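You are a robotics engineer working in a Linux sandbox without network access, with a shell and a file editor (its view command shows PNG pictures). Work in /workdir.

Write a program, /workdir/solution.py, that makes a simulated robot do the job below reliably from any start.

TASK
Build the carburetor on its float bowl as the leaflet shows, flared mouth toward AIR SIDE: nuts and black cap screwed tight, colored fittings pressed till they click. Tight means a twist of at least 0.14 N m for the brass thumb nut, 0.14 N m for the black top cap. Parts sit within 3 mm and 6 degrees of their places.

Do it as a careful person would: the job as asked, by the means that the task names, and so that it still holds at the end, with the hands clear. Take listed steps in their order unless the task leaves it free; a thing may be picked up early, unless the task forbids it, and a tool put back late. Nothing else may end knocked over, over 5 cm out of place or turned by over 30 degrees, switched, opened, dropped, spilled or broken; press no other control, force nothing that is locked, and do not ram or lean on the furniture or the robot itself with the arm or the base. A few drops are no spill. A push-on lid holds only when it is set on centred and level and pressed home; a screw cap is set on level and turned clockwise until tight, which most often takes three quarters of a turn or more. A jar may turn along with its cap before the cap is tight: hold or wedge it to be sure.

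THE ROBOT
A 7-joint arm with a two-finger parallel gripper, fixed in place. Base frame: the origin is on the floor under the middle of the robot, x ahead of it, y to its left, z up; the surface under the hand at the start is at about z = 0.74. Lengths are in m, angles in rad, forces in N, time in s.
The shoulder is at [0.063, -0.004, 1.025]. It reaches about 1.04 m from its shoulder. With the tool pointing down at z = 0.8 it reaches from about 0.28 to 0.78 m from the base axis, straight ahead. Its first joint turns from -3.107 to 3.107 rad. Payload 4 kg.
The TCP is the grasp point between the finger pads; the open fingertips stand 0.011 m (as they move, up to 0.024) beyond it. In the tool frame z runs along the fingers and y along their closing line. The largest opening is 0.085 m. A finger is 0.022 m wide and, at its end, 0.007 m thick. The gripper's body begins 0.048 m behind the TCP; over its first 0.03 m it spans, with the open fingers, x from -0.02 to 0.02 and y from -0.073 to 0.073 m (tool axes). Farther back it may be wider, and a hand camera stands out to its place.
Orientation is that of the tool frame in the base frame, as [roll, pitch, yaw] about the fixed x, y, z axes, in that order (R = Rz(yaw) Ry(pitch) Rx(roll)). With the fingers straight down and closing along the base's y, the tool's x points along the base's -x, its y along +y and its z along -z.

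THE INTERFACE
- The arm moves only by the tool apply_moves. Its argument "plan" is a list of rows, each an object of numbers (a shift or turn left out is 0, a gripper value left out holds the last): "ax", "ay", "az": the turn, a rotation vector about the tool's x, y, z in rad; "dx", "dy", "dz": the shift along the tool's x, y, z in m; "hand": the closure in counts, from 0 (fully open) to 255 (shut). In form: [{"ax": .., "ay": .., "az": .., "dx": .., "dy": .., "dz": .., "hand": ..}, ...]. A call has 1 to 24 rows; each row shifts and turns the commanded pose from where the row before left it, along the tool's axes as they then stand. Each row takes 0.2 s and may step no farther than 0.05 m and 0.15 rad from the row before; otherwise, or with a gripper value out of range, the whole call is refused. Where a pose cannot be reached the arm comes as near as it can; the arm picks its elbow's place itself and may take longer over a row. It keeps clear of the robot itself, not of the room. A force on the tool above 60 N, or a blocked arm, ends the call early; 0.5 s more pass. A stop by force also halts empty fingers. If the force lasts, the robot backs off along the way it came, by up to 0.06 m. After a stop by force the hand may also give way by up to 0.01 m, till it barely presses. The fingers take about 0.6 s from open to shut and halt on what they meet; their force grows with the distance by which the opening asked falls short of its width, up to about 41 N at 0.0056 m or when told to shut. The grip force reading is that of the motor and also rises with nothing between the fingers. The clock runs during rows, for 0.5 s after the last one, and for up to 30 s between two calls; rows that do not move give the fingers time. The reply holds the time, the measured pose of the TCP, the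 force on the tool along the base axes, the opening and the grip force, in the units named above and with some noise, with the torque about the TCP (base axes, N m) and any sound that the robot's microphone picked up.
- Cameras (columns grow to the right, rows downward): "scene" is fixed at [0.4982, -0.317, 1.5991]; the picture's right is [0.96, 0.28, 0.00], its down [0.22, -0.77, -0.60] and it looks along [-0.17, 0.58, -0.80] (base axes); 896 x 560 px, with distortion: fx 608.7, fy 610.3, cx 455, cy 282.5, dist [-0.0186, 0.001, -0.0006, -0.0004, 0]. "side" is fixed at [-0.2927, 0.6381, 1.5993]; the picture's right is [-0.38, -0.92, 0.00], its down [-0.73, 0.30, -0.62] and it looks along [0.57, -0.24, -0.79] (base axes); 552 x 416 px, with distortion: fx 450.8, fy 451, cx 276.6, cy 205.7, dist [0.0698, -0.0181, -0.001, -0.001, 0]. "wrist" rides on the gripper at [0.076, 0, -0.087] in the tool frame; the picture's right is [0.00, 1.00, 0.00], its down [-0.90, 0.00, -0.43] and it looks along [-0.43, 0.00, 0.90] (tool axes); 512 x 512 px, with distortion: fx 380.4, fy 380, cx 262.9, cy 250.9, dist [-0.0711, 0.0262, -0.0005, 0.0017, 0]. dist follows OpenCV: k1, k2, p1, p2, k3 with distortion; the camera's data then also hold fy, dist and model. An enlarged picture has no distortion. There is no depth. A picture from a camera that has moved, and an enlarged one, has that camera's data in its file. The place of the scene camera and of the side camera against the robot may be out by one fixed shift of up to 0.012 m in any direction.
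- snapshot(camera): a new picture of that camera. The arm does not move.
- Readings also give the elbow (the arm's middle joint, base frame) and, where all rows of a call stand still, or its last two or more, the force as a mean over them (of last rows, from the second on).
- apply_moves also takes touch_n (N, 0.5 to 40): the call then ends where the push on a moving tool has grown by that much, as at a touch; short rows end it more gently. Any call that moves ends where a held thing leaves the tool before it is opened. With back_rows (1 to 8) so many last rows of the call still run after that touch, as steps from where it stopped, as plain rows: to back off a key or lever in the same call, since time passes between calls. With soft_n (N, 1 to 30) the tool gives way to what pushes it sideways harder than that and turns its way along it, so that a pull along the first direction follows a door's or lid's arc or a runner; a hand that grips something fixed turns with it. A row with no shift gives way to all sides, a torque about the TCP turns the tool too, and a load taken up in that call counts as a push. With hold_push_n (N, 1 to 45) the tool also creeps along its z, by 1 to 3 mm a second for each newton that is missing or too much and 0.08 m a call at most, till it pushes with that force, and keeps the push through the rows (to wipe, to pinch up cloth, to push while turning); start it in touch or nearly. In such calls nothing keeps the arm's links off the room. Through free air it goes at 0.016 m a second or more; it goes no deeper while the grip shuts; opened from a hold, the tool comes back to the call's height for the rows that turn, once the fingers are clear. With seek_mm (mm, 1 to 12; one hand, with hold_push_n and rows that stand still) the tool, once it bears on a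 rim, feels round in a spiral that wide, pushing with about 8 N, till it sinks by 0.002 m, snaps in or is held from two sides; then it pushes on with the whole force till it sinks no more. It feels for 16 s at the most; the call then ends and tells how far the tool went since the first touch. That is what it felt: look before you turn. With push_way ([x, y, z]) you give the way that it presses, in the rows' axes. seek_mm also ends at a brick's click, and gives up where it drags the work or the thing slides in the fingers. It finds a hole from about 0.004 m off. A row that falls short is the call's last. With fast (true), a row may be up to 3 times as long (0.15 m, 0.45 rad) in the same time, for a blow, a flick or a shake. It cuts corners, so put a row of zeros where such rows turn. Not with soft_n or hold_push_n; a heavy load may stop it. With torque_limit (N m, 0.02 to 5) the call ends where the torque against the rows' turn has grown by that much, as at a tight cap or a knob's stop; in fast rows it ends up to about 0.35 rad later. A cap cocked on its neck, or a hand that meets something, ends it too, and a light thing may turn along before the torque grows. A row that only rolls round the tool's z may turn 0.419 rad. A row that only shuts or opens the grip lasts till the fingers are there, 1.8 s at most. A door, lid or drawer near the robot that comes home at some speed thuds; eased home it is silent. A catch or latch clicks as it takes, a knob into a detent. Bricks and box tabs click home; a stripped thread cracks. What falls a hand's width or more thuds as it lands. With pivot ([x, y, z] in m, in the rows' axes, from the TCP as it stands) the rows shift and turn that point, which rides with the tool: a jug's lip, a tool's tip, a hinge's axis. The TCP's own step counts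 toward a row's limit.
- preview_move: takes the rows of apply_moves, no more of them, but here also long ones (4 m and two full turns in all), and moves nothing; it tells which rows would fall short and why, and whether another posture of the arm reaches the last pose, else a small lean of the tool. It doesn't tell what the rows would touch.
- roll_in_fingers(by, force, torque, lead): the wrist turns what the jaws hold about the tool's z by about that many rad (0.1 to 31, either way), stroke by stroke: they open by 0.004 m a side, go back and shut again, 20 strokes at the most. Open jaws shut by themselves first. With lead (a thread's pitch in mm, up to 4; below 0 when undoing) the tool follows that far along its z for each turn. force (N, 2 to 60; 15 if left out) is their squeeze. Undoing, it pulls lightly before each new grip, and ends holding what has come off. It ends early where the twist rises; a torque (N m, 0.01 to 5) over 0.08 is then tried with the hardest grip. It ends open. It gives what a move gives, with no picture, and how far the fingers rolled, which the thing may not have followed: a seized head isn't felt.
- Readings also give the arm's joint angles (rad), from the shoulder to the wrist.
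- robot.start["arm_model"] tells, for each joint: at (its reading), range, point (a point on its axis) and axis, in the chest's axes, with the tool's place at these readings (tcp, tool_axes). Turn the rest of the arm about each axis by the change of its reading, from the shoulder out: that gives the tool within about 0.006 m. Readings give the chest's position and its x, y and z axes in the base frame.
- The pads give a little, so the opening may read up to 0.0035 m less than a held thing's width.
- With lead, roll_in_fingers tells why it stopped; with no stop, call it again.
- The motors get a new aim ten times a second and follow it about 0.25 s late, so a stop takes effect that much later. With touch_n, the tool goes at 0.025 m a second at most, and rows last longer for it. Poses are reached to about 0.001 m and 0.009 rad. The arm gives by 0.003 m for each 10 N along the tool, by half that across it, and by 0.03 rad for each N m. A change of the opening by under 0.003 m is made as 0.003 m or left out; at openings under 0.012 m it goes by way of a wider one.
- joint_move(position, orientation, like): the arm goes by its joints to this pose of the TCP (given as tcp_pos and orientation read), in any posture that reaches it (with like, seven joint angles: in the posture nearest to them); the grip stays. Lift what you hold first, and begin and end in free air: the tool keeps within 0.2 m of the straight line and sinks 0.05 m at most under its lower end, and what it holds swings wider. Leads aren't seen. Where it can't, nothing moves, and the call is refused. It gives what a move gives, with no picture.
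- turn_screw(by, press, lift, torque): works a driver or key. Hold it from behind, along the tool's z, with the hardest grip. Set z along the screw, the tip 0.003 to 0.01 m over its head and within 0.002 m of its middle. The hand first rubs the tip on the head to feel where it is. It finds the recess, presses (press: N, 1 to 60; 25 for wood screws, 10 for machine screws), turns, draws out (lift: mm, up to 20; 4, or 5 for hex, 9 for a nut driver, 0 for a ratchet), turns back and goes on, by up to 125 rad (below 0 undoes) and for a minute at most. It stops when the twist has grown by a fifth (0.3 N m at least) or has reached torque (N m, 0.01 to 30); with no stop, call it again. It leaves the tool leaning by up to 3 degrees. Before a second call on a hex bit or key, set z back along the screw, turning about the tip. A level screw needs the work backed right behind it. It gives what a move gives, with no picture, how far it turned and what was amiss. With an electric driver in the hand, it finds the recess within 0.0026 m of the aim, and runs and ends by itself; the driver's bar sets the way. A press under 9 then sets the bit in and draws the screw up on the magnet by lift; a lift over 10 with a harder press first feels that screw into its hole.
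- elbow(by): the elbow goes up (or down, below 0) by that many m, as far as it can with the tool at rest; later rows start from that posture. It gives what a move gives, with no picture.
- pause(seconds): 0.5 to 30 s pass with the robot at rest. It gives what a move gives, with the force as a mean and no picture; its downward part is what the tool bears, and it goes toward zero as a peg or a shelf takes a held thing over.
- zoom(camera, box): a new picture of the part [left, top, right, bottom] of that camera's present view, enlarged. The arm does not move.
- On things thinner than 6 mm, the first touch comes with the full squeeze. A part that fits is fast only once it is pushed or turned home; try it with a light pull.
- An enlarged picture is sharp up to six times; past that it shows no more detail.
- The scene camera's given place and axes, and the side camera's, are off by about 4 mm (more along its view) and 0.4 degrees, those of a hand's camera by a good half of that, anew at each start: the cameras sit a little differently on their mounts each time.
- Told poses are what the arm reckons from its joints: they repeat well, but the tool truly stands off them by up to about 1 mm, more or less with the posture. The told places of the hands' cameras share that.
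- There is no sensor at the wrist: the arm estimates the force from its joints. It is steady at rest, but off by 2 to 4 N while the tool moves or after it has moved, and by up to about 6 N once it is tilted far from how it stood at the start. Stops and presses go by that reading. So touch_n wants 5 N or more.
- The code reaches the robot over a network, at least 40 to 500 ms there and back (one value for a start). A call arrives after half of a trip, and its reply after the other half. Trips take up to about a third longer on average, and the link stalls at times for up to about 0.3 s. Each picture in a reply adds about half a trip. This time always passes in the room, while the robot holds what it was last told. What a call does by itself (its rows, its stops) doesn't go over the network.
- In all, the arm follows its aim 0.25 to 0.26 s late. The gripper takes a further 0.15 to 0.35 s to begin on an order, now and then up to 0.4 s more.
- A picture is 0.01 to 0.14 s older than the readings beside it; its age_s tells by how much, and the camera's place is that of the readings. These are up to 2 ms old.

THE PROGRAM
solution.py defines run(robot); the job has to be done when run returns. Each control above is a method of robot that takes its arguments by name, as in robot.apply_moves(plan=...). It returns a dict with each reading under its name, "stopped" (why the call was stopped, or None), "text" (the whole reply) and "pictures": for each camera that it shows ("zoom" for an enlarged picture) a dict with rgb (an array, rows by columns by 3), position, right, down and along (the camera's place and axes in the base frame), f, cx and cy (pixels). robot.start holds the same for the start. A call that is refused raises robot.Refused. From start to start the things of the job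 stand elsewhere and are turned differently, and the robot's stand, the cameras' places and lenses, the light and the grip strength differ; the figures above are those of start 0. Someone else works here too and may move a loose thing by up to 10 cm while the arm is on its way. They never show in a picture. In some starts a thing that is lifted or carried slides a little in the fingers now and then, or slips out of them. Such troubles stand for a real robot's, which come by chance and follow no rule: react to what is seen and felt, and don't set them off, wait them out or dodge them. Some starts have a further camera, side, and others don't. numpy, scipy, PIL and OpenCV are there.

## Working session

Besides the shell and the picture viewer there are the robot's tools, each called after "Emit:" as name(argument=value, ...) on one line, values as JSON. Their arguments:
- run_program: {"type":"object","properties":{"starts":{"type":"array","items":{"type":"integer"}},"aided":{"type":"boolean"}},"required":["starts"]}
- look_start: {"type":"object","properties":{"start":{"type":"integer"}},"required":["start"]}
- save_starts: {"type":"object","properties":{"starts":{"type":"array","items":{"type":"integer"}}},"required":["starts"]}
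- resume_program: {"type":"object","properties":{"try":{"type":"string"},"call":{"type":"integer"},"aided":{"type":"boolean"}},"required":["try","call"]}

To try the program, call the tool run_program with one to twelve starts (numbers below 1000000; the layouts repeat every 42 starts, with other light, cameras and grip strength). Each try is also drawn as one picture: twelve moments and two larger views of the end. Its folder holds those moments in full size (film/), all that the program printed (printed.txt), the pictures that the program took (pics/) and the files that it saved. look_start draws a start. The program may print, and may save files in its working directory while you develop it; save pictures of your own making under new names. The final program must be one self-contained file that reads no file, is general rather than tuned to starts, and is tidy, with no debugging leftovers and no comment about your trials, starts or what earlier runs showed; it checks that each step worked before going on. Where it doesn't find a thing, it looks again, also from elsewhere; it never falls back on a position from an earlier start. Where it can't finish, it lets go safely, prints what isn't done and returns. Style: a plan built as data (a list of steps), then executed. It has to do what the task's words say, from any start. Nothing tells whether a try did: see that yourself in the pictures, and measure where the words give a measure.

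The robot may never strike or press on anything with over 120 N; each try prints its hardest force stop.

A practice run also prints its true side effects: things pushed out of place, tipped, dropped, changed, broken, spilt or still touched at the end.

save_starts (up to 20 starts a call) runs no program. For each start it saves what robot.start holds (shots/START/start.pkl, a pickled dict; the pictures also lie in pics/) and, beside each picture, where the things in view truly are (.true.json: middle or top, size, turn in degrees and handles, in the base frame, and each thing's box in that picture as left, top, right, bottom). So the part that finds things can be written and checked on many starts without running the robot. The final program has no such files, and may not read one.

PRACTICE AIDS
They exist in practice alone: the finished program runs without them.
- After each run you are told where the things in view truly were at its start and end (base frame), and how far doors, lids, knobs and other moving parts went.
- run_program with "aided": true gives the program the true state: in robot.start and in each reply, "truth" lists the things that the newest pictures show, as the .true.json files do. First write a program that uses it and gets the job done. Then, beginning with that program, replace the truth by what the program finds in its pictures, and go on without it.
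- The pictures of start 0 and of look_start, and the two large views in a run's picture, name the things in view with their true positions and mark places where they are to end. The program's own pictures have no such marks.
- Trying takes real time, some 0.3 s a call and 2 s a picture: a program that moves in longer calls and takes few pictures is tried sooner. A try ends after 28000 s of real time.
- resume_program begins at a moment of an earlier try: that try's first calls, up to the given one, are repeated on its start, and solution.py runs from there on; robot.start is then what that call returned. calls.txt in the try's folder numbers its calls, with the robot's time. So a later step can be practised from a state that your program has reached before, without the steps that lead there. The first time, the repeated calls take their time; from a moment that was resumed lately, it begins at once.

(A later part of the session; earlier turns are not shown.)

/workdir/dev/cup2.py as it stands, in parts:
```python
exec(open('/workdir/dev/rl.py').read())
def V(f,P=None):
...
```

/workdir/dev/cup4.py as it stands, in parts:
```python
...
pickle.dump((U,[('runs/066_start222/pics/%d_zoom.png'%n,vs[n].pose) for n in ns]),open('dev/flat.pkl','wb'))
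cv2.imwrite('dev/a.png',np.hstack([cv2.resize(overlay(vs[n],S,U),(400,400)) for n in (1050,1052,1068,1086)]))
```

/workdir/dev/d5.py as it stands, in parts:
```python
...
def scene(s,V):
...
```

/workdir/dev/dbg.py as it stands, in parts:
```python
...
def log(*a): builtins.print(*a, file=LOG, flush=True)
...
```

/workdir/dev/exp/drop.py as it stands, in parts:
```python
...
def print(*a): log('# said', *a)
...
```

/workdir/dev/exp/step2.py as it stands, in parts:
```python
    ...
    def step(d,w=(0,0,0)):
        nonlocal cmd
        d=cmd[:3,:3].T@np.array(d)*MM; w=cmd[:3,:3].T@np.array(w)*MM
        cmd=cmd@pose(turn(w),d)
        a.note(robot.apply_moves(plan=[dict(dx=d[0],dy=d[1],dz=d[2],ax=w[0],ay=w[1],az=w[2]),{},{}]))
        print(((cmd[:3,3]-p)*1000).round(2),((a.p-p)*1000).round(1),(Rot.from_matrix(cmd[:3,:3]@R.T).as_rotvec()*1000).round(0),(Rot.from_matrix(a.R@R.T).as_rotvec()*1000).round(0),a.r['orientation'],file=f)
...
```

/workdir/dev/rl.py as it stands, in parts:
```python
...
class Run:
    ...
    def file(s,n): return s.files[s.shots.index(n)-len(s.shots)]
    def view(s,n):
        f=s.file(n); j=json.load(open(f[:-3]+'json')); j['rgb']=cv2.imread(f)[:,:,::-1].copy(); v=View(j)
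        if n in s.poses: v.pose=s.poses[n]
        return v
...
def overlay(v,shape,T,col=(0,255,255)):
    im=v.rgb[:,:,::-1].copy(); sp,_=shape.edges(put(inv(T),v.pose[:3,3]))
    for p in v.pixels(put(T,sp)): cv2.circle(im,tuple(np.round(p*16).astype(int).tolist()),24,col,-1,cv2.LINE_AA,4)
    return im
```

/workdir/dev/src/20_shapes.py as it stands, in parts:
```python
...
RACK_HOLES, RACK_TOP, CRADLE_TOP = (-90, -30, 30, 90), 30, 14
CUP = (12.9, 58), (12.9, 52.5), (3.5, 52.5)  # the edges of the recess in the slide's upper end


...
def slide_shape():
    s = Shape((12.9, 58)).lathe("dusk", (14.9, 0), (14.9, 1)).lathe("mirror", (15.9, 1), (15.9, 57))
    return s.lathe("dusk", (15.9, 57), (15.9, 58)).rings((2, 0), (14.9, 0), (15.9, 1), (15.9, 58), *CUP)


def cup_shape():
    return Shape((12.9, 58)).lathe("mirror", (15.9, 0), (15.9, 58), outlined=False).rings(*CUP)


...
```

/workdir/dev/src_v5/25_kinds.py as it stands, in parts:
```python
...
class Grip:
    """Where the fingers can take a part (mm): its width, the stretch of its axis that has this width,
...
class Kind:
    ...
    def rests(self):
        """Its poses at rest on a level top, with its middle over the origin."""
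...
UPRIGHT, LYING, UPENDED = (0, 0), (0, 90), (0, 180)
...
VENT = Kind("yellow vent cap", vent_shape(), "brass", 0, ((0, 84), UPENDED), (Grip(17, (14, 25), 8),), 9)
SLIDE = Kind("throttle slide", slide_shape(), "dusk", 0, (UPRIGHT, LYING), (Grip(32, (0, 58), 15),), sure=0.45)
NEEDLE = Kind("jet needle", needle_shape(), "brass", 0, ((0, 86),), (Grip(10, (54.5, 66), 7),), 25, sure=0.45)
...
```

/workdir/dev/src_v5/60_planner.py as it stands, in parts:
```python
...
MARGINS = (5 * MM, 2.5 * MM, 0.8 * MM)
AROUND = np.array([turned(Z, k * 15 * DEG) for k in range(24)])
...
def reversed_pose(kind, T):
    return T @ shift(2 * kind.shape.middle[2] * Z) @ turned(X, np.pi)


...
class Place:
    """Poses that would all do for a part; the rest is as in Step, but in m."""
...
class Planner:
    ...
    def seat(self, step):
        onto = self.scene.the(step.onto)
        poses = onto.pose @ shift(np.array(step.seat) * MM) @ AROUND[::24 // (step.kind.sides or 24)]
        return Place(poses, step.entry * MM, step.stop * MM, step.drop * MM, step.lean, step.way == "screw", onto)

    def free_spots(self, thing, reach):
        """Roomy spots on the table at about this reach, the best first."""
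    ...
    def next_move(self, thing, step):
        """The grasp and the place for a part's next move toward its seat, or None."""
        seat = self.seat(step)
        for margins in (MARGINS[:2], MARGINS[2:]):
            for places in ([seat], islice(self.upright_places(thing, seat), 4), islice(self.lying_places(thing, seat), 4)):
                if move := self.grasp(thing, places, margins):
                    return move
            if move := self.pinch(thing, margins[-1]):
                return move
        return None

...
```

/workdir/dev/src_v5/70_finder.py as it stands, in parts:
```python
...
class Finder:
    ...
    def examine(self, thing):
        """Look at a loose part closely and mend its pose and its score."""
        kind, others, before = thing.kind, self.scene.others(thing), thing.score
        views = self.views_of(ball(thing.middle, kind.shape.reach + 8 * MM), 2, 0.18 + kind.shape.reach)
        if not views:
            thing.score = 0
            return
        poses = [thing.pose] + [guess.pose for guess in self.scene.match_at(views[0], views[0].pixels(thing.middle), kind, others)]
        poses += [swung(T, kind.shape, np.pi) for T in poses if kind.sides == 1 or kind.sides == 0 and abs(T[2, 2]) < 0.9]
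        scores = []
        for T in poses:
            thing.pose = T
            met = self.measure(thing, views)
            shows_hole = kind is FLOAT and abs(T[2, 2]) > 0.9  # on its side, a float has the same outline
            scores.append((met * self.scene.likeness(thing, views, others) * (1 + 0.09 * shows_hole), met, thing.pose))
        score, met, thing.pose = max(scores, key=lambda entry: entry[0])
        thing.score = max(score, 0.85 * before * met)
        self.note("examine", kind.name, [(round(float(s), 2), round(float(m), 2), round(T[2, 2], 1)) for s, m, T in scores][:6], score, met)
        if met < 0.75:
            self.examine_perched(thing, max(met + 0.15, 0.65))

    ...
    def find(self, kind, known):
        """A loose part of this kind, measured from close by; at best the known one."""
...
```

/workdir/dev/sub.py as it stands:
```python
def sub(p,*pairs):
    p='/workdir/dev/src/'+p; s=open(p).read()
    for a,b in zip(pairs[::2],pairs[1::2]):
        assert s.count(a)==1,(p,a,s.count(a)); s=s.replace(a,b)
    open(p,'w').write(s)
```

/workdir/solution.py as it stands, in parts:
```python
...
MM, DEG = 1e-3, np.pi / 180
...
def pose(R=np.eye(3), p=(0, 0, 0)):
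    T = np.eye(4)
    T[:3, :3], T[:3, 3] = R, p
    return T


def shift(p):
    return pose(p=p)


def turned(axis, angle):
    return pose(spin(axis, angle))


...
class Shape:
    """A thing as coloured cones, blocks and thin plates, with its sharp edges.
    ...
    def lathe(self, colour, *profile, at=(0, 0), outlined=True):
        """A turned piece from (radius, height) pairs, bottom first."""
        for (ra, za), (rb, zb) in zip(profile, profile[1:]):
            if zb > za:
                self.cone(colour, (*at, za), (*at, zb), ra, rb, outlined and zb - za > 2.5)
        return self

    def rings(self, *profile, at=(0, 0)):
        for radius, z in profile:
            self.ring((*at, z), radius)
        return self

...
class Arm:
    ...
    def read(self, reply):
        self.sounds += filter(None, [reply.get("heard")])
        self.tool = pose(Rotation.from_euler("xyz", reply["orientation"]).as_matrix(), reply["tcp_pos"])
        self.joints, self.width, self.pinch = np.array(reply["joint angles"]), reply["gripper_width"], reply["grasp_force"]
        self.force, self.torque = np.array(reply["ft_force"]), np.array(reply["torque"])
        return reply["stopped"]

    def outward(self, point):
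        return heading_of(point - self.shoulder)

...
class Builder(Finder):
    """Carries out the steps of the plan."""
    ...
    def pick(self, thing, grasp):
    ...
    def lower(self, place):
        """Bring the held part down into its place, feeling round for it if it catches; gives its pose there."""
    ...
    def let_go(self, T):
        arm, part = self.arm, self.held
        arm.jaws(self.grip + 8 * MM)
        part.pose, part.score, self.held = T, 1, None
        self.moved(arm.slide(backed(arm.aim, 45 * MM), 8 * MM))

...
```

```bash
cd /workdir; python3 - <<'E'
import sys; sys.path.insert(0,'dev')
from sub import sub
sub('20_shapes.py','''    return s.lathe("dusk", (15.9, 57), (15.9, 58)).rings((2, 0), (14.9, 0), (15.9, 1), (15.9, 58), *CUP)


def cup_shape():
    return Shape((12.9, 58)).lathe("mirror", (15.9, 0), (15.9, 58), outlined=False).rings(*CUP)
''','''    return s.lathe("dusk", (15.9, 57), (15.9, 58)).rings((2, 0), (14.9, 0), (15.9, 58), (12.9, 58), (12.9, 52.5), (3.5, 52.5))
''', 'CUP = (12.9, 58), (12.9, 52.5), (3.5, 52.5)  # the edges of the recess in the slide\'s upper end\n','')
sub('25_kinds.py','"dusk", 0, (UPRIGHT, LYING), (Grip(32','"dusk", 0, (UPRIGHT, LYING, UPENDED), (Grip(32')
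sub('60_planner.py','''        seat = self.seat(step)
        for margins in (MARGINS[:2], MARGINS[2:]):
            for places in ([seat], islice(''','''        seat = self.seat(step)
        direct = [] if thing.kind is SLIDE and thing.pose[2, 2] < 0.9 else [seat]  # its ends are best told apart when it stands
        for margins in (MARGINS[:2], MARGINS[2:]):
            for places in (direct, islice(''')
sub('70_finder.py','''        scores = []
        for T in poses:
''','''        if kind is SLIDE and before == 1 and abs(thing.pose[2, 2]) < 0.9:  # laid down by the hand, it points the known way
            poses = [T for T in poses if T[:3, 2] @ thing.pose[:3, 2] > -0.5]
        scores = []
        for T in poses:
''')
E
cat > dev/x_ends.py <<'E'
def mess(self):
    rng = np.random.default_rng(int(self.scene.table * 1e7) % 1000)
    part = self.find(SLIDE, None)
    places = [Place(shift(spot) @ turned(Z, self.arm.outward(spot) + np.pi + a * DEG) @ SLIDE.rests[1] @ AROUND, drop=3 * MM)
              for spot in self.planner.free_spots(part, 0.6) for a in rng.permutation([0, 40, -40, 80, -80])]
    grasp, place = self.planner.grasp(part, places)
    self.pick(part, grasp); self.let_go(self.lower(place))
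    true = part.pose[:3, 2].copy()
    for _ in range(2):
        part.score = 0.5; part = self.find(SLIDE, part); log('ENDS lying told right:', part.pose[:3, 2] @ true > 0)
    if part.pose[:3, 2] @ true > 0: part.pose = reversed_pose(SLIDE, part.pose)
    part.score = 1
_plain_do = Builder.do
def _mess_do(self, step):
    if step.kind is SLIDE: mess(self)
    return _plain_do(self, step)
Builder.do = _mess_do
E
python3 dev/mk.py -l 10 -s 0,1,4,5,6,7,8 -x dev/x_ends.py; python3 -c "import ast;ast.parse(open('solution.py').read())"
```

```text
(no output)
```

Emit:
run_program(starts=[222,220,227,230,229,209], aided=true)

```text
start 222: the program ran to its end; ended at 708 s after 271 calls; force stops 0; side effects: none; picture: runs/067_start222/film.png
truly, at the start (base frame, m): black float middle [0.314, 0.279, 0.752], turned -18.0 degrees; black float middle [0.276, 0.357, 0.752], turned 87.0 degrees; green bowl gasket middle [0.177, 0.431, 0.755], turned -45.0 degrees; carburetor body middle [0.383, 0.473, 0.779], turned -136.0 degrees; throttle slide middle [0.514, 0.077, 0.769], turned 93.0 degrees; brass jet needle middle [0.659, 0.191, 0.778], turned -45.0 degrees; slide spring middle [0.683, 0.103, 0.752], turned -142.0 degrees; brass thumb nut middle [0.439, 0.405, 0.751], turned -88.0 degrees; brass thumb nut middle [0.448, 0.262, 0.751], turned -112.0 degrees; black top cap middle [0.588, 0.018, 0.758], turned -41.0 degrees; red cable boot middle [0.601, 0.373, 0.748], turned 169.0 degrees; blue choke plunger middle [0.836, -0.011, 0.748], turned -24.0 degrees; yellow vent cap middle [0.742, 0.106, 0.773], turned -45.0 degrees; white fuel inlet middle [0.785, 0.064, 0.779], turned -45.0 degrees
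truly, at the end (base frame, m): black float middle [0.314, 0.279, 0.752], turned -18.0 degrees; black float middle [0.276, 0.357, 0.752], turned 87.0 degrees; green bowl gasket middle [0.542, 0.307, 0.793], turned 135.0 degrees; carburetor body middle [0.54, 0.306, 0.834], turned -45.0 degrees; throttle slide middle [0.542, 0.308, 0.836], turned -156.0 degrees; brass jet needle middle [0.543, 0.308, 0.838], turned -63.0 degrees; slide spring middle [0.683, 0.103, 0.752], turned -142.0 degrees; brass thumb nut middle [0.439, 0.405, 0.751], turned -88.0 degrees; brass thumb nut middle [0.448, 0.262, 0.751], turned -112.0 degrees; black top cap middle [0.588, 0.018, 0.758], turned -41.0 degrees; red cable boot middle [0.601, 0.373, 0.748], turned 169.0 degrees; blue choke plunger middle [0.836, -0.011, 0.748], turned -24.0 degrees; yellow vent cap middle [0.742, 0.106, 0.773], turned -45.0 degrees; white fuel inlet middle [0.785, 0.064, 0.779], turned -45.0 degrees; tip-up leaflet middle [0.867, 0.294, 0.873], turned 135.0 degrees; carburetor leaflet middle [0.545, 0.679, 0.873], turned -44.0 degrees
Done: first float on its pin
Done: second float on its pin
Done: gasket over the studs
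Done: body over the studs
Done: first thumb nut
Done: second thumb nut
Done: white inlet in the side boss
Done: blue choke in the rear boss
Done: yellow vent in the front boss
Done: slide in the tower
Done: needle in the slide

start 220: the program ran to its end; ended at 673 s after 277 calls; force stops 0; side effects: none; picture: runs/067_start220/film.png
truly, at the start (base frame, m): black float middle [0.399, 0.254, 0.752], turned -120.0 degrees; black float middle [0.273, 0.427, 0.752], turned -100.0 degrees; green bowl gasket middle [0.141, 0.467, 0.755], turned -45.0 degrees; carburetor body middle [0.379, 0.453, 0.779], turned 138.0 degrees; throttle slide middle [0.57, 0.144, 0.769], turned 122.0 degrees; brass jet needle middle [0.623, 0.227, 0.778], turned -45.0 degrees; slide spring middle [0.709, 0.039, 0.752], turned 170.0 degrees; brass thumb nut middle [0.148, 0.618, 0.751], turned 144.0 degrees; brass thumb nut middle [0.45, 0.524, 0.751], turned 110.0 degrees; black top cap middle [0.449, 0.076, 0.758], turned 7.0 degrees; red cable boot middle [0.574, -0.001, 0.748], turned 94.0 degrees; blue choke plunger middle [0.346, 0.317, 0.748], turned -126.0 degrees; yellow vent cap middle [0.707, 0.141, 0.773], turned -45.0 degrees; white fuel inlet middle [0.75, 0.099, 0.779], turned -45.0 degrees
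truly, at the end (base frame, m): black float middle [0.399, 0.254, 0.752], turned -120.0 degrees; black float middle [0.273, 0.427, 0.752], turned -100.0 degrees; green bowl gasket middle [0.506, 0.343, 0.793], turned 135.0 degrees; carburetor body middle [0.505, 0.342, 0.834], turned -45.0 degrees; throttle slide middle [0.506, 0.344, 0.836], turned 104.0 degrees; brass jet needle middle [0.506, 0.343, 0.838], turned 28.0 degrees; slide spring middle [0.709, 0.039, 0.752], turned 170.0 degrees; brass thumb nut middle [0.148, 0.618, 0.751], turned 144.0 degrees; brass thumb nut middle [0.45, 0.524, 0.751], turned 110.0 degrees; black top cap middle [0.449, 0.076, 0.758], turned 7.0 degrees; red cable boot middle [0.574, -0.001, 0.748], turned 94.0 degrees; blue choke plunger middle [0.346, 0.317, 0.748], turned -126.0 degrees; yellow vent cap middle [0.707, 0.141, 0.773], turned -45.0 degrees; white fuel inlet middle [0.75, 0.099, 0.779], turned -45.0 degrees; tip-up leaflet middle [0.832, 0.33, 0.873], turned 135.0 degrees; carburetor leaflet middle [0.52, 0.682, 0.873], turned -45.0 degrees
Done: first float on its pin
Done: second float on its pin
Done: gasket over the studs
Done: body over the studs
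Done: first thumb nut
Done: second thumb nut
Done: white inlet in the side boss
Done: blue choke in the rear boss
Done: yellow vent in the front boss
Done: slide in the tower
Done: needle in the slide

start 227: the program ran to its end; ended at 1009 s after 389 calls; force stops 0; side effects: none; picture: runs/067_start227/film.png
truly, at the start (base frame, m): black float middle [0.434, -0.02, 0.752], turned 67.0 degrees; black float middle [0.552, 0.111, 0.752], turned -10.0 degrees; green bowl gasket middle [0.38, 0.28, 0.755], turned -90.0 degrees; carburetor body middle [0.556, 0.241, 0.779], turned -120.0 degrees; throttle slide middle [0.626, -0.273, 0.769], turned -56.0 degrees; brass jet needle middle [0.551, -0.231, 0.778], turned -90.0 degrees; slide spring middle [0.363, 0.102, 0.752], turned -7.0 degrees; brass thumb nut middle [0.295, 0.322, 0.751], turned 85.0 degrees; brass thumb nut middle [0.505, 0.397, 0.751], turned -136.0 degrees; black top cap middle [0.54, -0.49, 0.758], turned 26.0 degrees; red cable boot middle [0.323, -0.079, 0.748], turned -149.0 degrees; blue choke plunger middle [0.635, -0.38, 0.748], turned -116.0 degrees; yellow vent cap middle [0.55, -0.35, 0.773], turned -90.0 degrees; white fuel inlet middle [0.55, -0.41, 0.779], turned -90.0 degrees
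truly, at the end (base frame, m): black float middle [0.434, -0.02, 0.752], turned 67.0 degrees; black float middle [0.552, 0.111, 0.752], turned -10.0 degrees; green bowl gasket middle [0.55, -0.065, 0.793], turned 90.0 degrees; carburetor body middle [0.549, -0.066, 0.834], turned -90.0 degrees; throttle slide middle [0.551, -0.066, 0.836], turned -178.0 degrees; brass jet needle middle [0.55, -0.066, 0.838], turned -96.0 degrees; slide spring middle [0.363, 0.102, 0.752], turned -7.0 degrees; brass thumb nut middle [0.295, 0.322, 0.751], turned 85.0 degrees; brass thumb nut middle [0.505, 0.397, 0.751], turned -136.0 degrees; black top cap middle [0.54, -0.49, 0.758], turned 26.0 degrees; red cable boot middle [0.323, -0.079, 0.748], turned -149.0 degrees; blue choke plunger middle [0.635, -0.38, 0.748], turned -116.0 degrees; yellow vent cap middle [0.55, -0.35, 0.773], turned -90.0 degrees; white fuel inlet middle [0.55, -0.41, 0.779], turned -90.0 degrees; tip-up leaflet middle [0.771, -0.305, 0.873], turned 90.0 degrees; carburetor leaflet middle [0.799, 0.164, 0.873], turned -98.0 degrees
Done: first float on its pin
Done: second float on its pin
Done: gasket over the studs
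Done: body over the studs
Done: first thumb nut
Done: second thumb nut
Done: white inlet in the side boss
Done: blue choke in the rear boss
Done: yellow vent in the front boss
Done: slide in the tower
Done: needle in the slide

start 230: the program ran to its end; ended at 951 s after 397 calls; force stops 0; side effects: none; picture: runs/067_start230/film.png
truly, at the start (base frame, m): black float middle [0.541, 0.157, 0.752], turned -88.0 degrees; black float middle [0.386, 0.61, 0.752], turned -84.0 degrees; green bowl gasket middle [0.177, 0.502, 0.755], turned -45.0 degrees; carburetor body middle [0.396, 0.332, 0.779], turned 76.0 degrees; throttle slide middle [0.858, 0.127, 0.769], turned 35.0 degrees; brass jet needle middle [0.659, 0.262, 0.778], turned -45.0 degrees; slide spring middle [0.582, 0.044, 0.752], turned -124.0 degrees; brass thumb nut middle [0.258, 0.676, 0.751], turned -86.0 degrees; brass thumb nut middle [0.509, 0.53, 0.751], turned -178.0 degrees; black top cap middle [0.566, 0.239, 0.758], turned 90.0 degrees; red cable boot middle [0.479, 0.265, 0.748], turned 29.0 degrees; blue choke plunger middle [0.646, 0.048, 0.748], turned -40.0 degrees; yellow vent cap middle [0.742, 0.177, 0.773], turned -45.0 degrees; white fuel inlet middle [0.785, 0.134, 0.779], turned -45.0 degrees
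truly, at the end (base frame, m): black float middle [0.541, 0.157, 0.752], turned -88.0 degrees; black float middle [0.386, 0.61, 0.752], turned -84.0 degrees; green bowl gasket middle [0.541, 0.379, 0.793], turned 135.0 degrees; carburetor body middle [0.54, 0.377, 0.834], turned -45.0 degrees; throttle slide middle [0.541, 0.378, 0.836], turned 11.0 degrees; brass jet needle middle [0.541, 0.378, 0.838], turned 36.0 degrees; slide spring middle [0.582, 0.044, 0.752], turned -124.0 degrees; brass thumb nut middle [0.258, 0.676, 0.751], turned -86.0 degrees; brass thumb nut middle [0.509, 0.53, 0.751], turned -178.0 degrees; black top cap middle [0.566, 0.239, 0.758], turned 90.0 degrees; red cable boot middle [0.479, 0.265, 0.748], turned 29.0 degrees; blue choke plunger middle [0.646, 0.048, 0.748], turned -40.0 degrees; yellow vent cap middle [0.742, 0.177, 0.773], turned -45.0 degrees; white fuel inlet middle [0.785, 0.134, 0.779], turned -45.0 degrees; tip-up leaflet middle [0.867, 0.365, 0.873], turned 135.0 degrees; carburetor leaflet middle [0.612, 0.736, 0.873], turned -46.0 degrees
Done: first float on its pin
Done: second float on its pin
Done: gasket over the studs
Done: body over the studs
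Done: first thumb nut
Done: second thumb nut
Done: white inlet in the side boss
Done: blue choke in the rear boss
Done: yellow vent in the front boss
slide in the tower: the throttle slide does not go into its place
Done: slide in the tower
Done: needle in the slide

start 229: the program ran to its end; ended at 500 s after 223 calls; force stops 0; side effects: none; picture: runs/067_start229/film.png
truly, at the start (base frame, m): black float middle [0.443, -0.049, 0.752], turned 115.0 degrees; black float middle [0.39, 0.052, 0.752], turned -21.0 degrees; green bowl gasket middle [0.383, 0.181, 0.755], turned -87.0 degrees; carburetor body middle [0.556, 0.178, 0.779], turned -26.0 degrees; throttle slide middle [0.343, -0.367, 0.769], turned 169.0 degrees; brass jet needle middle [0.551, -0.33, 0.778], turned -90.0 degrees; slide spring middle [0.453, -0.256, 0.752], turned -159.0 degrees; brass thumb nut middle [0.578, -0.042, 0.751], turned 163.0 degrees; brass thumb nut middle [0.428, -0.159, 0.751], turned -92.0 degrees; black top cap middle [0.428, -0.338, 0.758], turned 122.0 degrees; red cable boot middle [0.398, -0.609, 0.748], turned -127.0 degrees; blue choke plunger middle [0.49, -0.444, 0.748], turned -90.0 degrees; yellow vent cap middle [0.55, -0.45, 0.773], turned -90.0 degrees; white fuel inlet middle [0.55, -0.51, 0.779], turned -90.0 degrees
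truly, at the end (base frame, m): black float middle [0.443, -0.049, 0.752], turned 115.0 degrees; black float middle [0.39, 0.052, 0.752], turned -21.0 degrees; green bowl gasket middle [0.55, -0.165, 0.793], turned 90.0 degrees; carburetor body middle [0.547, -0.164, 0.834], turned -90.0 degrees; throttle slide middle [0.549, -0.164, 0.836], turned -28.0 degrees; brass jet needle middle [0.549, -0.164, 0.838], turned -95.0 degrees; slide spring middle [0.453, -0.256, 0.752], turned -159.0 degrees; brass thumb nut middle [0.578, -0.042, 0.751], turned 163.0 degrees; brass thumb nut middle [0.428, -0.159, 0.751], turned -92.0 degrees; black top cap middle [0.428, -0.338, 0.758], turned 122.0 degrees; red cable boot middle [0.398, -0.609, 0.748], turned -127.0 degrees; blue choke plunger middle [0.49, -0.444, 0.748], turned -90.0 degrees; yellow vent cap middle [0.55, -0.45, 0.773], turned -90.0 degrees; white fuel inlet middle [0.55, -0.51, 0.779], turned -90.0 degrees; carburetor leaflet middle [0.774, 0.074, 0.873], turned -88.0 degrees; tip-up leaflet middle [0.771, -0.405, 0.873], turned 90.0 degrees
Done: first float on its pin
Done: second float on its pin
Done: gasket over the studs
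Done: body over the studs
Done: first thumb nut
Done: second thumb nut
Done: white inlet in the side boss
Done: blue choke in the rear boss
Done: yellow vent in the front boss
slide in the tower: the throttle slide is no longer at its place
Done: slide in the tower
Done: needle in the slide

start 209: the program ran to its end; ended at 290 s after 118 calls; force stops 0; side effects: none; picture: runs/067_start209/film.png
truly, at the start (base frame, m): black float middle [0.464, 0.191, 0.752], turned 37.0 degrees; black float middle [0.271, 0.345, 0.752], turned 177.0 degrees; green bowl gasket middle [0.177, 0.502, 0.755], turned -45.0 degrees; carburetor body middle [0.396, 0.541, 0.779], turned -39.0 degrees; throttle slide middle [0.553, 0.111, 0.769], turned -13.0 degrees; brass jet needle middle [0.659, 0.262, 0.778], turned -45.0 degrees; slide spring middle [0.604, 0.253, 0.752], turned 0.0 degrees; brass thumb nut middle [0.306, 0.508, 0.751], turned 128.0 degrees; brass thumb nut middle [0.195, 0.653, 0.751], turned 123.0 degrees; black top cap middle [0.733, 0.267, 0.758], turned 177.0 degrees; red cable boot middle [0.339, 0.242, 0.748], turned -19.0 degrees; blue choke plunger middle [0.441, 0.242, 0.748], turned -143.0 degrees; yellow vent cap middle [0.742, 0.177, 0.773], turned -45.0 degrees; white fuel inlet middle [0.785, 0.134, 0.779], turned -45.0 degrees
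truly, at the end (base frame, m): black float middle [0.464, 0.191, 0.752], turned 37.0 degrees; black float middle [0.271, 0.345, 0.752], turned 177.0 degrees; green bowl gasket middle [0.541, 0.378, 0.793], turned 135.0 degrees; carburetor body middle [0.54, 0.377, 0.834], turned -45.0 degrees; throttle slide middle [0.599, 0.1, 0.769], turned -28.0 degrees; brass jet needle middle [0.659, 0.262, 0.778], turned -45.0 degrees; slide spring middle [0.604, 0.253, 0.752], turned 0.0 degrees; brass thumb nut middle [0.306, 0.508, 0.751], turned 128.0 degrees; brass thumb nut middle [0.195, 0.653, 0.751], turned 123.0 degrees; black top cap middle [0.733, 0.267, 0.758], turned 177.0 degrees; red cable boot middle [0.339, 0.242, 0.748], turned -19.0 degrees; blue choke plunger middle [0.441, 0.242, 0.748], turned -143.0 degrees; yellow vent cap middle [0.742, 0.177, 0.773], turned -45.0 degrees; white fuel inlet middle [0.785, 0.134, 0.779], turned -45.0 degrees
Done: first float on its pin
Done: second float on its pin
Done: gasket over the studs
Done: body over the studs
Done: first thumb nut
Done: second thumb nut
Done: white inlet in the side boss
Done: blue choke in the rear boss
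Done: yellow vent in the front boss
Stopped: there is no room to put the throttle slide in its place. Not done: slide in the tower; needle in the slide; spring in the slide; black cap on the tower; red boot on the cap.
```

```bash
cd /workdir; for s in 222 227 230 229 209; do echo "=== $s"; sed -n '/== 9/,/== 10/p' runs/067_start$s/log.txt | grep -E "examine|perched|ENDS|grasp|trouble|check|!!" | cut -c1-190; done
```

```text
=== 222
# examine throttle slide [(0.54, 0.58, -1.0), (0.77, 0.83, 1.0), (0.02, 0.08, -0.0), (0.54, 0.58, -1.0), (0.02, 0.07, -0.0)] 0.77 0.83
# examine throttle slide [(0.55, 0.86, 0.0), (0.16, 0.35, 1.0), (0.18, 0.3, -0.0), (0.17, 0.37, -1.0), (0.4, 0.61, -0.0), (0.2, 0.32, 0.0)] 0.55 0.86
ENDS lying told right: True
# examine throttle slide [(0.48, 0.76, 0.0), (0.15, 0.32, 1.0), (0.33, 0.51, 0.0), (0.19, 0.32, -1.0), (0.29, 0.46, 0.0), (0.48, 0.75, 0.0)] 0.48 0.76
ENDS lying told right: True
# examine throttle slide [(0.36, 0.57, -0.0), (0.14, 0.29, 1.0), (0.16, 0.32, -1.0), (0.36, 0.56, 0.0)] 0.36 0.56
# perched 0.30 0.39 0.95 0.47
# perched 0.31 0.40 0.95 -0.21
# perched 0.32 0.41 0.93 1.10
# perched 0.30 0.38 0.90 -0.70
# grasp (0, -60, 26.5, 4, 0) 0
# examine throttle slide [(0.4, 0.44, 1.0), (0.41, 0.45, 1.0), (0.08, 0.25, -0.0), (0.74, 0.81, -1.0), (0.07, 0.22, 0.0)] 0.74 0.81
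# grasp (0, -135, 32.5, -1.2, 0) 0
# examine throttle slide [(0.23, 0.38, -0.0), (0.2, 0.36, 1.0), (0.48, 0.76, 0.0), (0.17, 0.28, -1.0)] 0.48 0.76
# grasp (0, -60, 25.0, 4, 0) 0
# examine throttle slide [(0.74, 0.8, 1.0), (0.73, 0.78, 1.0), (0.05, 0.13, 0.0), (0.5, 0.54, -1.0), (0.04, 0.11, 0.0)] 0.74 0.80
# grasp (0, 0, 41.5, 0, 0) 0
# check 0.83 [-0.  -0.4 -1.5  0.3 -0.1 -0. ]
=== 227
# examine throttle slide [(0.8, 0.86, 1.0), (0.8, 0.86, 1.0), (0.05, 0.17, 0.0), (0.58, 0.62, -1.0), (0.04, 0.15, -0.0)] 0.80 0.86
# examine throttle slide [(0.34, 0.5, 0.0), (0.23, 0.41, 1.0), (0.25, 0.38, 0.0), (0.18, 0.28, -1.0), (0.3, 0.45, -0.0), (0.26, 0.39, -0.0)] 0.34 0.50
# perched 0.36 0.47 0.52 15.60
# perched 0.37 0.48 0.53 15.45
# perched 0.37 0.47 0.53 14.35
# perched 0.39 0.50 0.52 15.16
# examine throttle slide [(0.42, 0.63, -0.0), (0.18, 0.38, 1.0), (0.39, 0.59, -0.0), (0.19, 0.31, -1.0), (0.32, 0.48, -0.0), (0.27, 0.41, -0.0)] 0.42 0.63
# perched 0.17 0.37 0.60 53.60
# perched 0.17 0.33 0.67 49.47
# perched 0.15 0.34 0.56 53.77
# perched 0.17 0.36 0.64 51.18
# examine throttle slide [(0.06, 0.19, 1.0), (0.11, 0.29, 1.0), (0.36, 0.52, 0.0), (0.13, 0.31, -1.0), (0.34, 0.51, 0.0)] 0.36 0.52
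# perched 0.18 0.31 0.58 86.93
# perched 0.19 0.32 0.55 87.45
# perched 0.19 0.32 0.56 87.57
# perched 0.18 0.31 0.58 89.32
# examine throttle slide [(0.1, 0.26, -1.0), (0.21, 0.35, 1.0), (0.33, 0.46, 0.0), (0.19, 0.32, -1.0), (0.39, 0.55, -0.0)] 0.39 0.55
# perched 0.36 0.47 0.75 8.02
# perched 0.38 0.49 0.76 7.80
# perched 0.37 0.48 0.76 6.71
# perched 0.37 0.49 0.77 6.15
# examine throttle slide [(0.11, 0.18, -0.0), (0.07, 0.12, 1.0), (0.13, 0.17, -0.0), (0.08, 0.17, -1.0), (0.1, 0.17, -0.0), (0.15, 0.19, 0.0)] 0.15 0.19
# perched 0.16 0.23 -0.37 -6.22
# perched 0.14 0.21 -0.35 -5.87
# perched 0.13 0.19 -0.34 -5.22
# perched 0.13 0.19 -0.33 -5.10
# examine throttle slide [(0.05, 0.15, -1.0), (0.16, 0.23, 1.0), (0.22, 0.3, -0.0), (0.14, 0.21, -1.0), (0.24, 0.33, -0.0)] 0.24 0.33
# perched 0.15 0.22 0.87 16.39
# perched 0.13 0.19 0.84 12.67
# perched 0.13 0.21 0.78 13.02
# perched 0.16 0.24 0.80 13.59
# examine throttle slide [(0.04, 0.18, -1.0), (0.03, 0.13, 1.0), (0.17, 0.37, 0.0), (0.04, 0.14, -1.0), (0.18, 0.4, -0.0)] 0.18 0.40
# perched 0.16 0.21 -0.27 -10.15
# perched 0.16 0.21 -0.26 -10.13
# perched 0.23 0.31 0.36 -10.87
# perched 0.23 0.30 0.30 -8.82
# examine throttle slide [(0.03, 0.11, -1.0), (0.05, 0.12, 1.0), (0.14, 0.23, -0.0), (0.06, 0.11, -1.0), (0.11, 0.18, -0.0)] 0.14 0.23
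# perched 0.17 0.21 0.72 -6.06
# perched 0.17 0.22 0.75 -5.17
# perched 0.16 0.19 0.78 -6.14
# perched 0.19 0.23 0.73 -4.61
# examine throttle slide [(0.18, 0.34, 1.0), (0.2, 0.38, 1.0), (0.26, 0.39, 0.0), (0.15, 0.36, -1.0), (0.32, 0.48, -0.0)] 0.32 0.48
# perched 0.39 0.55 0.01 16.26
# perched 0.58 0.82 0.01 16.05
# perched 0.30 0.42 0.02 16.71
# perched 0.58 0.81 0.00 16.07
ENDS lying told right: True
# examine throttle slide [(0.67, 0.95, 0.0), (0.27, 0.42, 1.0), (0.66, 0.92, -0.0), (0.22, 0.33, -1.0), (0.6, 0.84, 0.0), (0.51, 0.72, -0.0)] 0.67 0.95
ENDS lying told right: True
# examine throttle slide [(0.38, 0.56, -0.0), (0.18, 0.36, 1.0), (0.2, 0.32, -1.0), (0.26, 0.4, -0.0)] 0.38 0.56
# perched 0.39 0.51 0.77 6.11
# perched 0.38 0.48 0.78 5.64
# perched 0.39 0.50 0.76 5.96
# perched 0.39 0.50 0.81 4.36
# grasp (0, -60, 26.5, 4, 0) 0
# examine throttle slide [(0.4, 0.45, 1.0), (0.4, 0.45, 1.0), (0.04, 0.16, 0.0), (0.85, 0.91, -1.0), (0.03, 0.14, -0.0)] 0.85 0.91
# grasp (0, -135, 38.5, -1.2, 0) 0
# examine throttle slide [(0.15, 0.33, 0.0), (0.19, 0.39, 1.0), (0.19, 0.43, -1.0), (0.55, 0.86, 0.0)] 0.55 0.86
# grasp (0, -60, 25.0, 4, 0) 0
# examine throttle slide [(0.8, 0.86, 1.0), (0.8, 0.86, 1.0), (0.03, 0.11, -0.0), (0.52, 0.56, -1.0), (0.03, 0.11, 0.0)] 0.80 0.86
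# grasp (0, 0, 41.5, 0, 0) 0
# check 0.88 [-0.1 -0.4 -1.6  0.1 -0.1 -0. ]
=== 230
# examine throttle slide [(0.56, 0.6, -1.0), (0.74, 0.8, 1.0), (0.04, 0.11, -0.0), (0.5, 0.54, -1.0), (0.05, 0.14, 0.0)] 0.74 0.80
#   err [ 0.2 -1.8 -2.6] tilt 0/0 !!
# examine throttle slide [(0.58, 0.87, -0.0), (0.14, 0.31, 1.0), (0.33, 0.5, 0.0), (0.15, 0.3, -1.0), (0.45, 0.68, 0.0), (0.3, 0.45, -0.0)] 0.58 0.87
ENDS lying told right: True
# examine throttle slide [(0.58, 0.86, -0.0), (0.19, 0.31, 1.0), (0.29, 0.43, 0.0), (0.16, 0.26, -1.0), (0.55, 0.82, -0.0), (0.3, 0.46, -0.0)] 0.58 0.86
ENDS lying told right: True
# examine throttle slide [(0.48, 0.72, -0.0), (0.17, 0.31, 1.0), (0.16, 0.25, -1.0), (0.42, 0.62, -0.0)] 0.48 0.72
# perched 0.30 0.43 0.67 7.78
# perched 0.30 0.42 0.67 7.36
# perched 0.31 0.42 0.71 5.83
# perched 0.30 0.43 0.65 7.57
# grasp (0, -90, 29.5, 6, 0) 0
#   err [-0.8 -0.6 -2.8] tilt 89/90 !!
#   err [ 0.8 -1.9 -2.1] tilt 91/89 !!
#   err [ 1.1 -1.2 -2.4] tilt 89/90 !!
# examine throttle slide [(0.28, 0.45, -0.0), (0.19, 0.31, 1.0), (0.3, 0.47, -0.0), (0.18, 0.27, -1.0)] 0.30 0.47
# perched 0.36 0.48 0.99 -3.51
# perched 0.39 0.53 0.99 -3.27
# perched 0.35 0.47 0.99 -3.33
# perched 0.41 0.55 0.97 -2.51
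# examine throttle slide [(0.52, 0.78, -0.0), (0.11, 0.26, 1.0), (0.28, 0.42, 0.0), (0.14, 0.26, -1.0), (0.46, 0.69, -0.0), (0.29, 0.44, -0.0)] 0.52 0.78
# grasp (0, -90, 29.5, 6, 0) 0
#   err [-1.1 -1.3 -2.1] tilt 90/90 !!
#   err [-1.4 -1.5 -1.6] tilt 90/90 !!
# examine throttle slide [(0.56, 0.85, -0.0), (0.15, 0.28, 1.0), (0.3, 0.46, -0.0), (0.15, 0.24, -1.0)] 0.56 0.85
# grasp (0, -60, 25.0, 4, 0) 0
# trouble the throttle slide does not go into its place
# examine throttle slide [(0.82, 0.88, 1.0), (0.82, 0.88, 1.0), (0.03, 0.11, -0.0), (0.54, 0.59, -1.0), (0.03, 0.11, 0.0)] 0.82 0.88
# grasp (0, 0, 41.5, 0, 0) 0
#   err [ 1.  -1.2 -2. ] tilt 0/0 !!
#   err [ 1.3 -0.6 -2.3] tilt 0/0 !!
#   err [ 0.8 -0.9 -2.4] tilt 0/0 !!
# check 0.90 [-0.2 -0.1  0.1  0.4 -0.2 -0. ]
=== 229
# examine throttle slide [(0.5, 0.54, -1.0), (0.78, 0.84, 1.0), (0.08, 0.22, 0.0), (0.51, 0.55, -1.0), (0.07, 0.18, -0.0)] 0.78 0.84
# examine throttle slide [(0.59, 0.87, 0.0), (0.17, 0.27, 1.0), (0.54, 0.8, -0.0), (0.13, 0.2, -1.0), (0.39, 0.58, -0.0), (0.4, 0.59, 0.0)] 0.59 0.87
ENDS lying told right: True
# examine throttle slide [(0.63, 0.9, 0.0), (0.2, 0.31, 1.0), (0.32, 0.47, -0.0), (0.19, 0.29, -1.0), (0.51, 0.73, 0.0), (0.3, 0.45, 0.0)] 0.63 0.90
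ENDS lying told right: True
# examine throttle slide [(0.51, 0.74, -0.0), (0.13, 0.24, 1.0), (0.51, 0.74, -0.0), (0.13, 0.21, -1.0)] 0.51 0.74
# perched 0.18 0.29 0.82 55.85
# perched 0.21 0.33 0.83 53.31
# perched 0.20 0.31 0.82 52.91
# perched 0.21 0.32 0.85 51.83
# grasp (0, -90, 29.5, 6, 0) 0
# trouble the throttle slide is no longer at its place
# examine throttle slide [(0.35, 0.52, -0.0), (0.17, 0.33, 1.0), (0.25, 0.37, -0.0), (0.18, 0.35, -1.0), (0.55, 0.83, 0.0), (0.25, 0.37, -0.0)] 0.55 0.83
# grasp (0, -60, 16.0, 2.5, 0) 0
# examine throttle slide [(0.7, 0.82, 1.0), (0.71, 0.83, 1.0), (0.03, 0.12, -0.0), (0.45, 0.52, -1.0), (0.03, 0.13, -0.0)] 0.71 0.83
# grasp (0, 0, 41.5, 0, 0) 0
# check 0.91 [-0.3  0.2  0.5 -0.4 -0.3  0. ]
=== 209
# examine throttle slide [(0.51, 0.56, -1.0), (0.77, 0.82, 1.0), (0.01, 0.03, 0.0), (0.48, 0.52, -1.0), (0.01, 0.04, 0.0)] 0.77 0.82
```

```bash
cd /workdir; cat > dev/ly.py <<'E'
exec(open('/workdir/dev/rl.py').read())
import collections
rows=[]; DATA=[]
for run in ('067_start227','067_start230','067_start222','067_start229','067_start220'):
    R=Run(run); groups=collections.OrderedDict()
    for n,name,T0,T,m,vs in R.fits:
        if name=='slide' and len(vs)==2: groups.setdefault((n,tuple(k for k,_ in vs)),[]).append((T0,T,m))
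    for (n,ks),g in groups.items():
        T0,T,m=max(g,key=lambda e:e[2])
        if abs(T[2,2])<0.5 and m>0.42 and len(g)<=9:
            DATA.append((run,n,[(R.file(k),R.poses[k]) for k in ks],g))
            if run=='067_start227' or m<0.6:
                row=[cv2.resize(overlay(R.view(k),SLIDE.shape,T),(260,260)) for k in ks]
                cv2.putText(row[0],'%s %d %.2f'%(run[-3:],n,m),(3,14),0,.5,(0,255,255),1); rows+=row
pickle.dump(DATA,open('dev/ly.pkl','wb')); print(len(DATA),len(rows))
rows+=[0*rows[0]]*(-len(rows)%6)
cv2.imwrite('dev/a.png',np.vstack([np.hstack(rows[k:k+6]) for k in range(0,min(len(rows),24),6)]))
E
python3 dev/ly.py
```

```text
31 28
```

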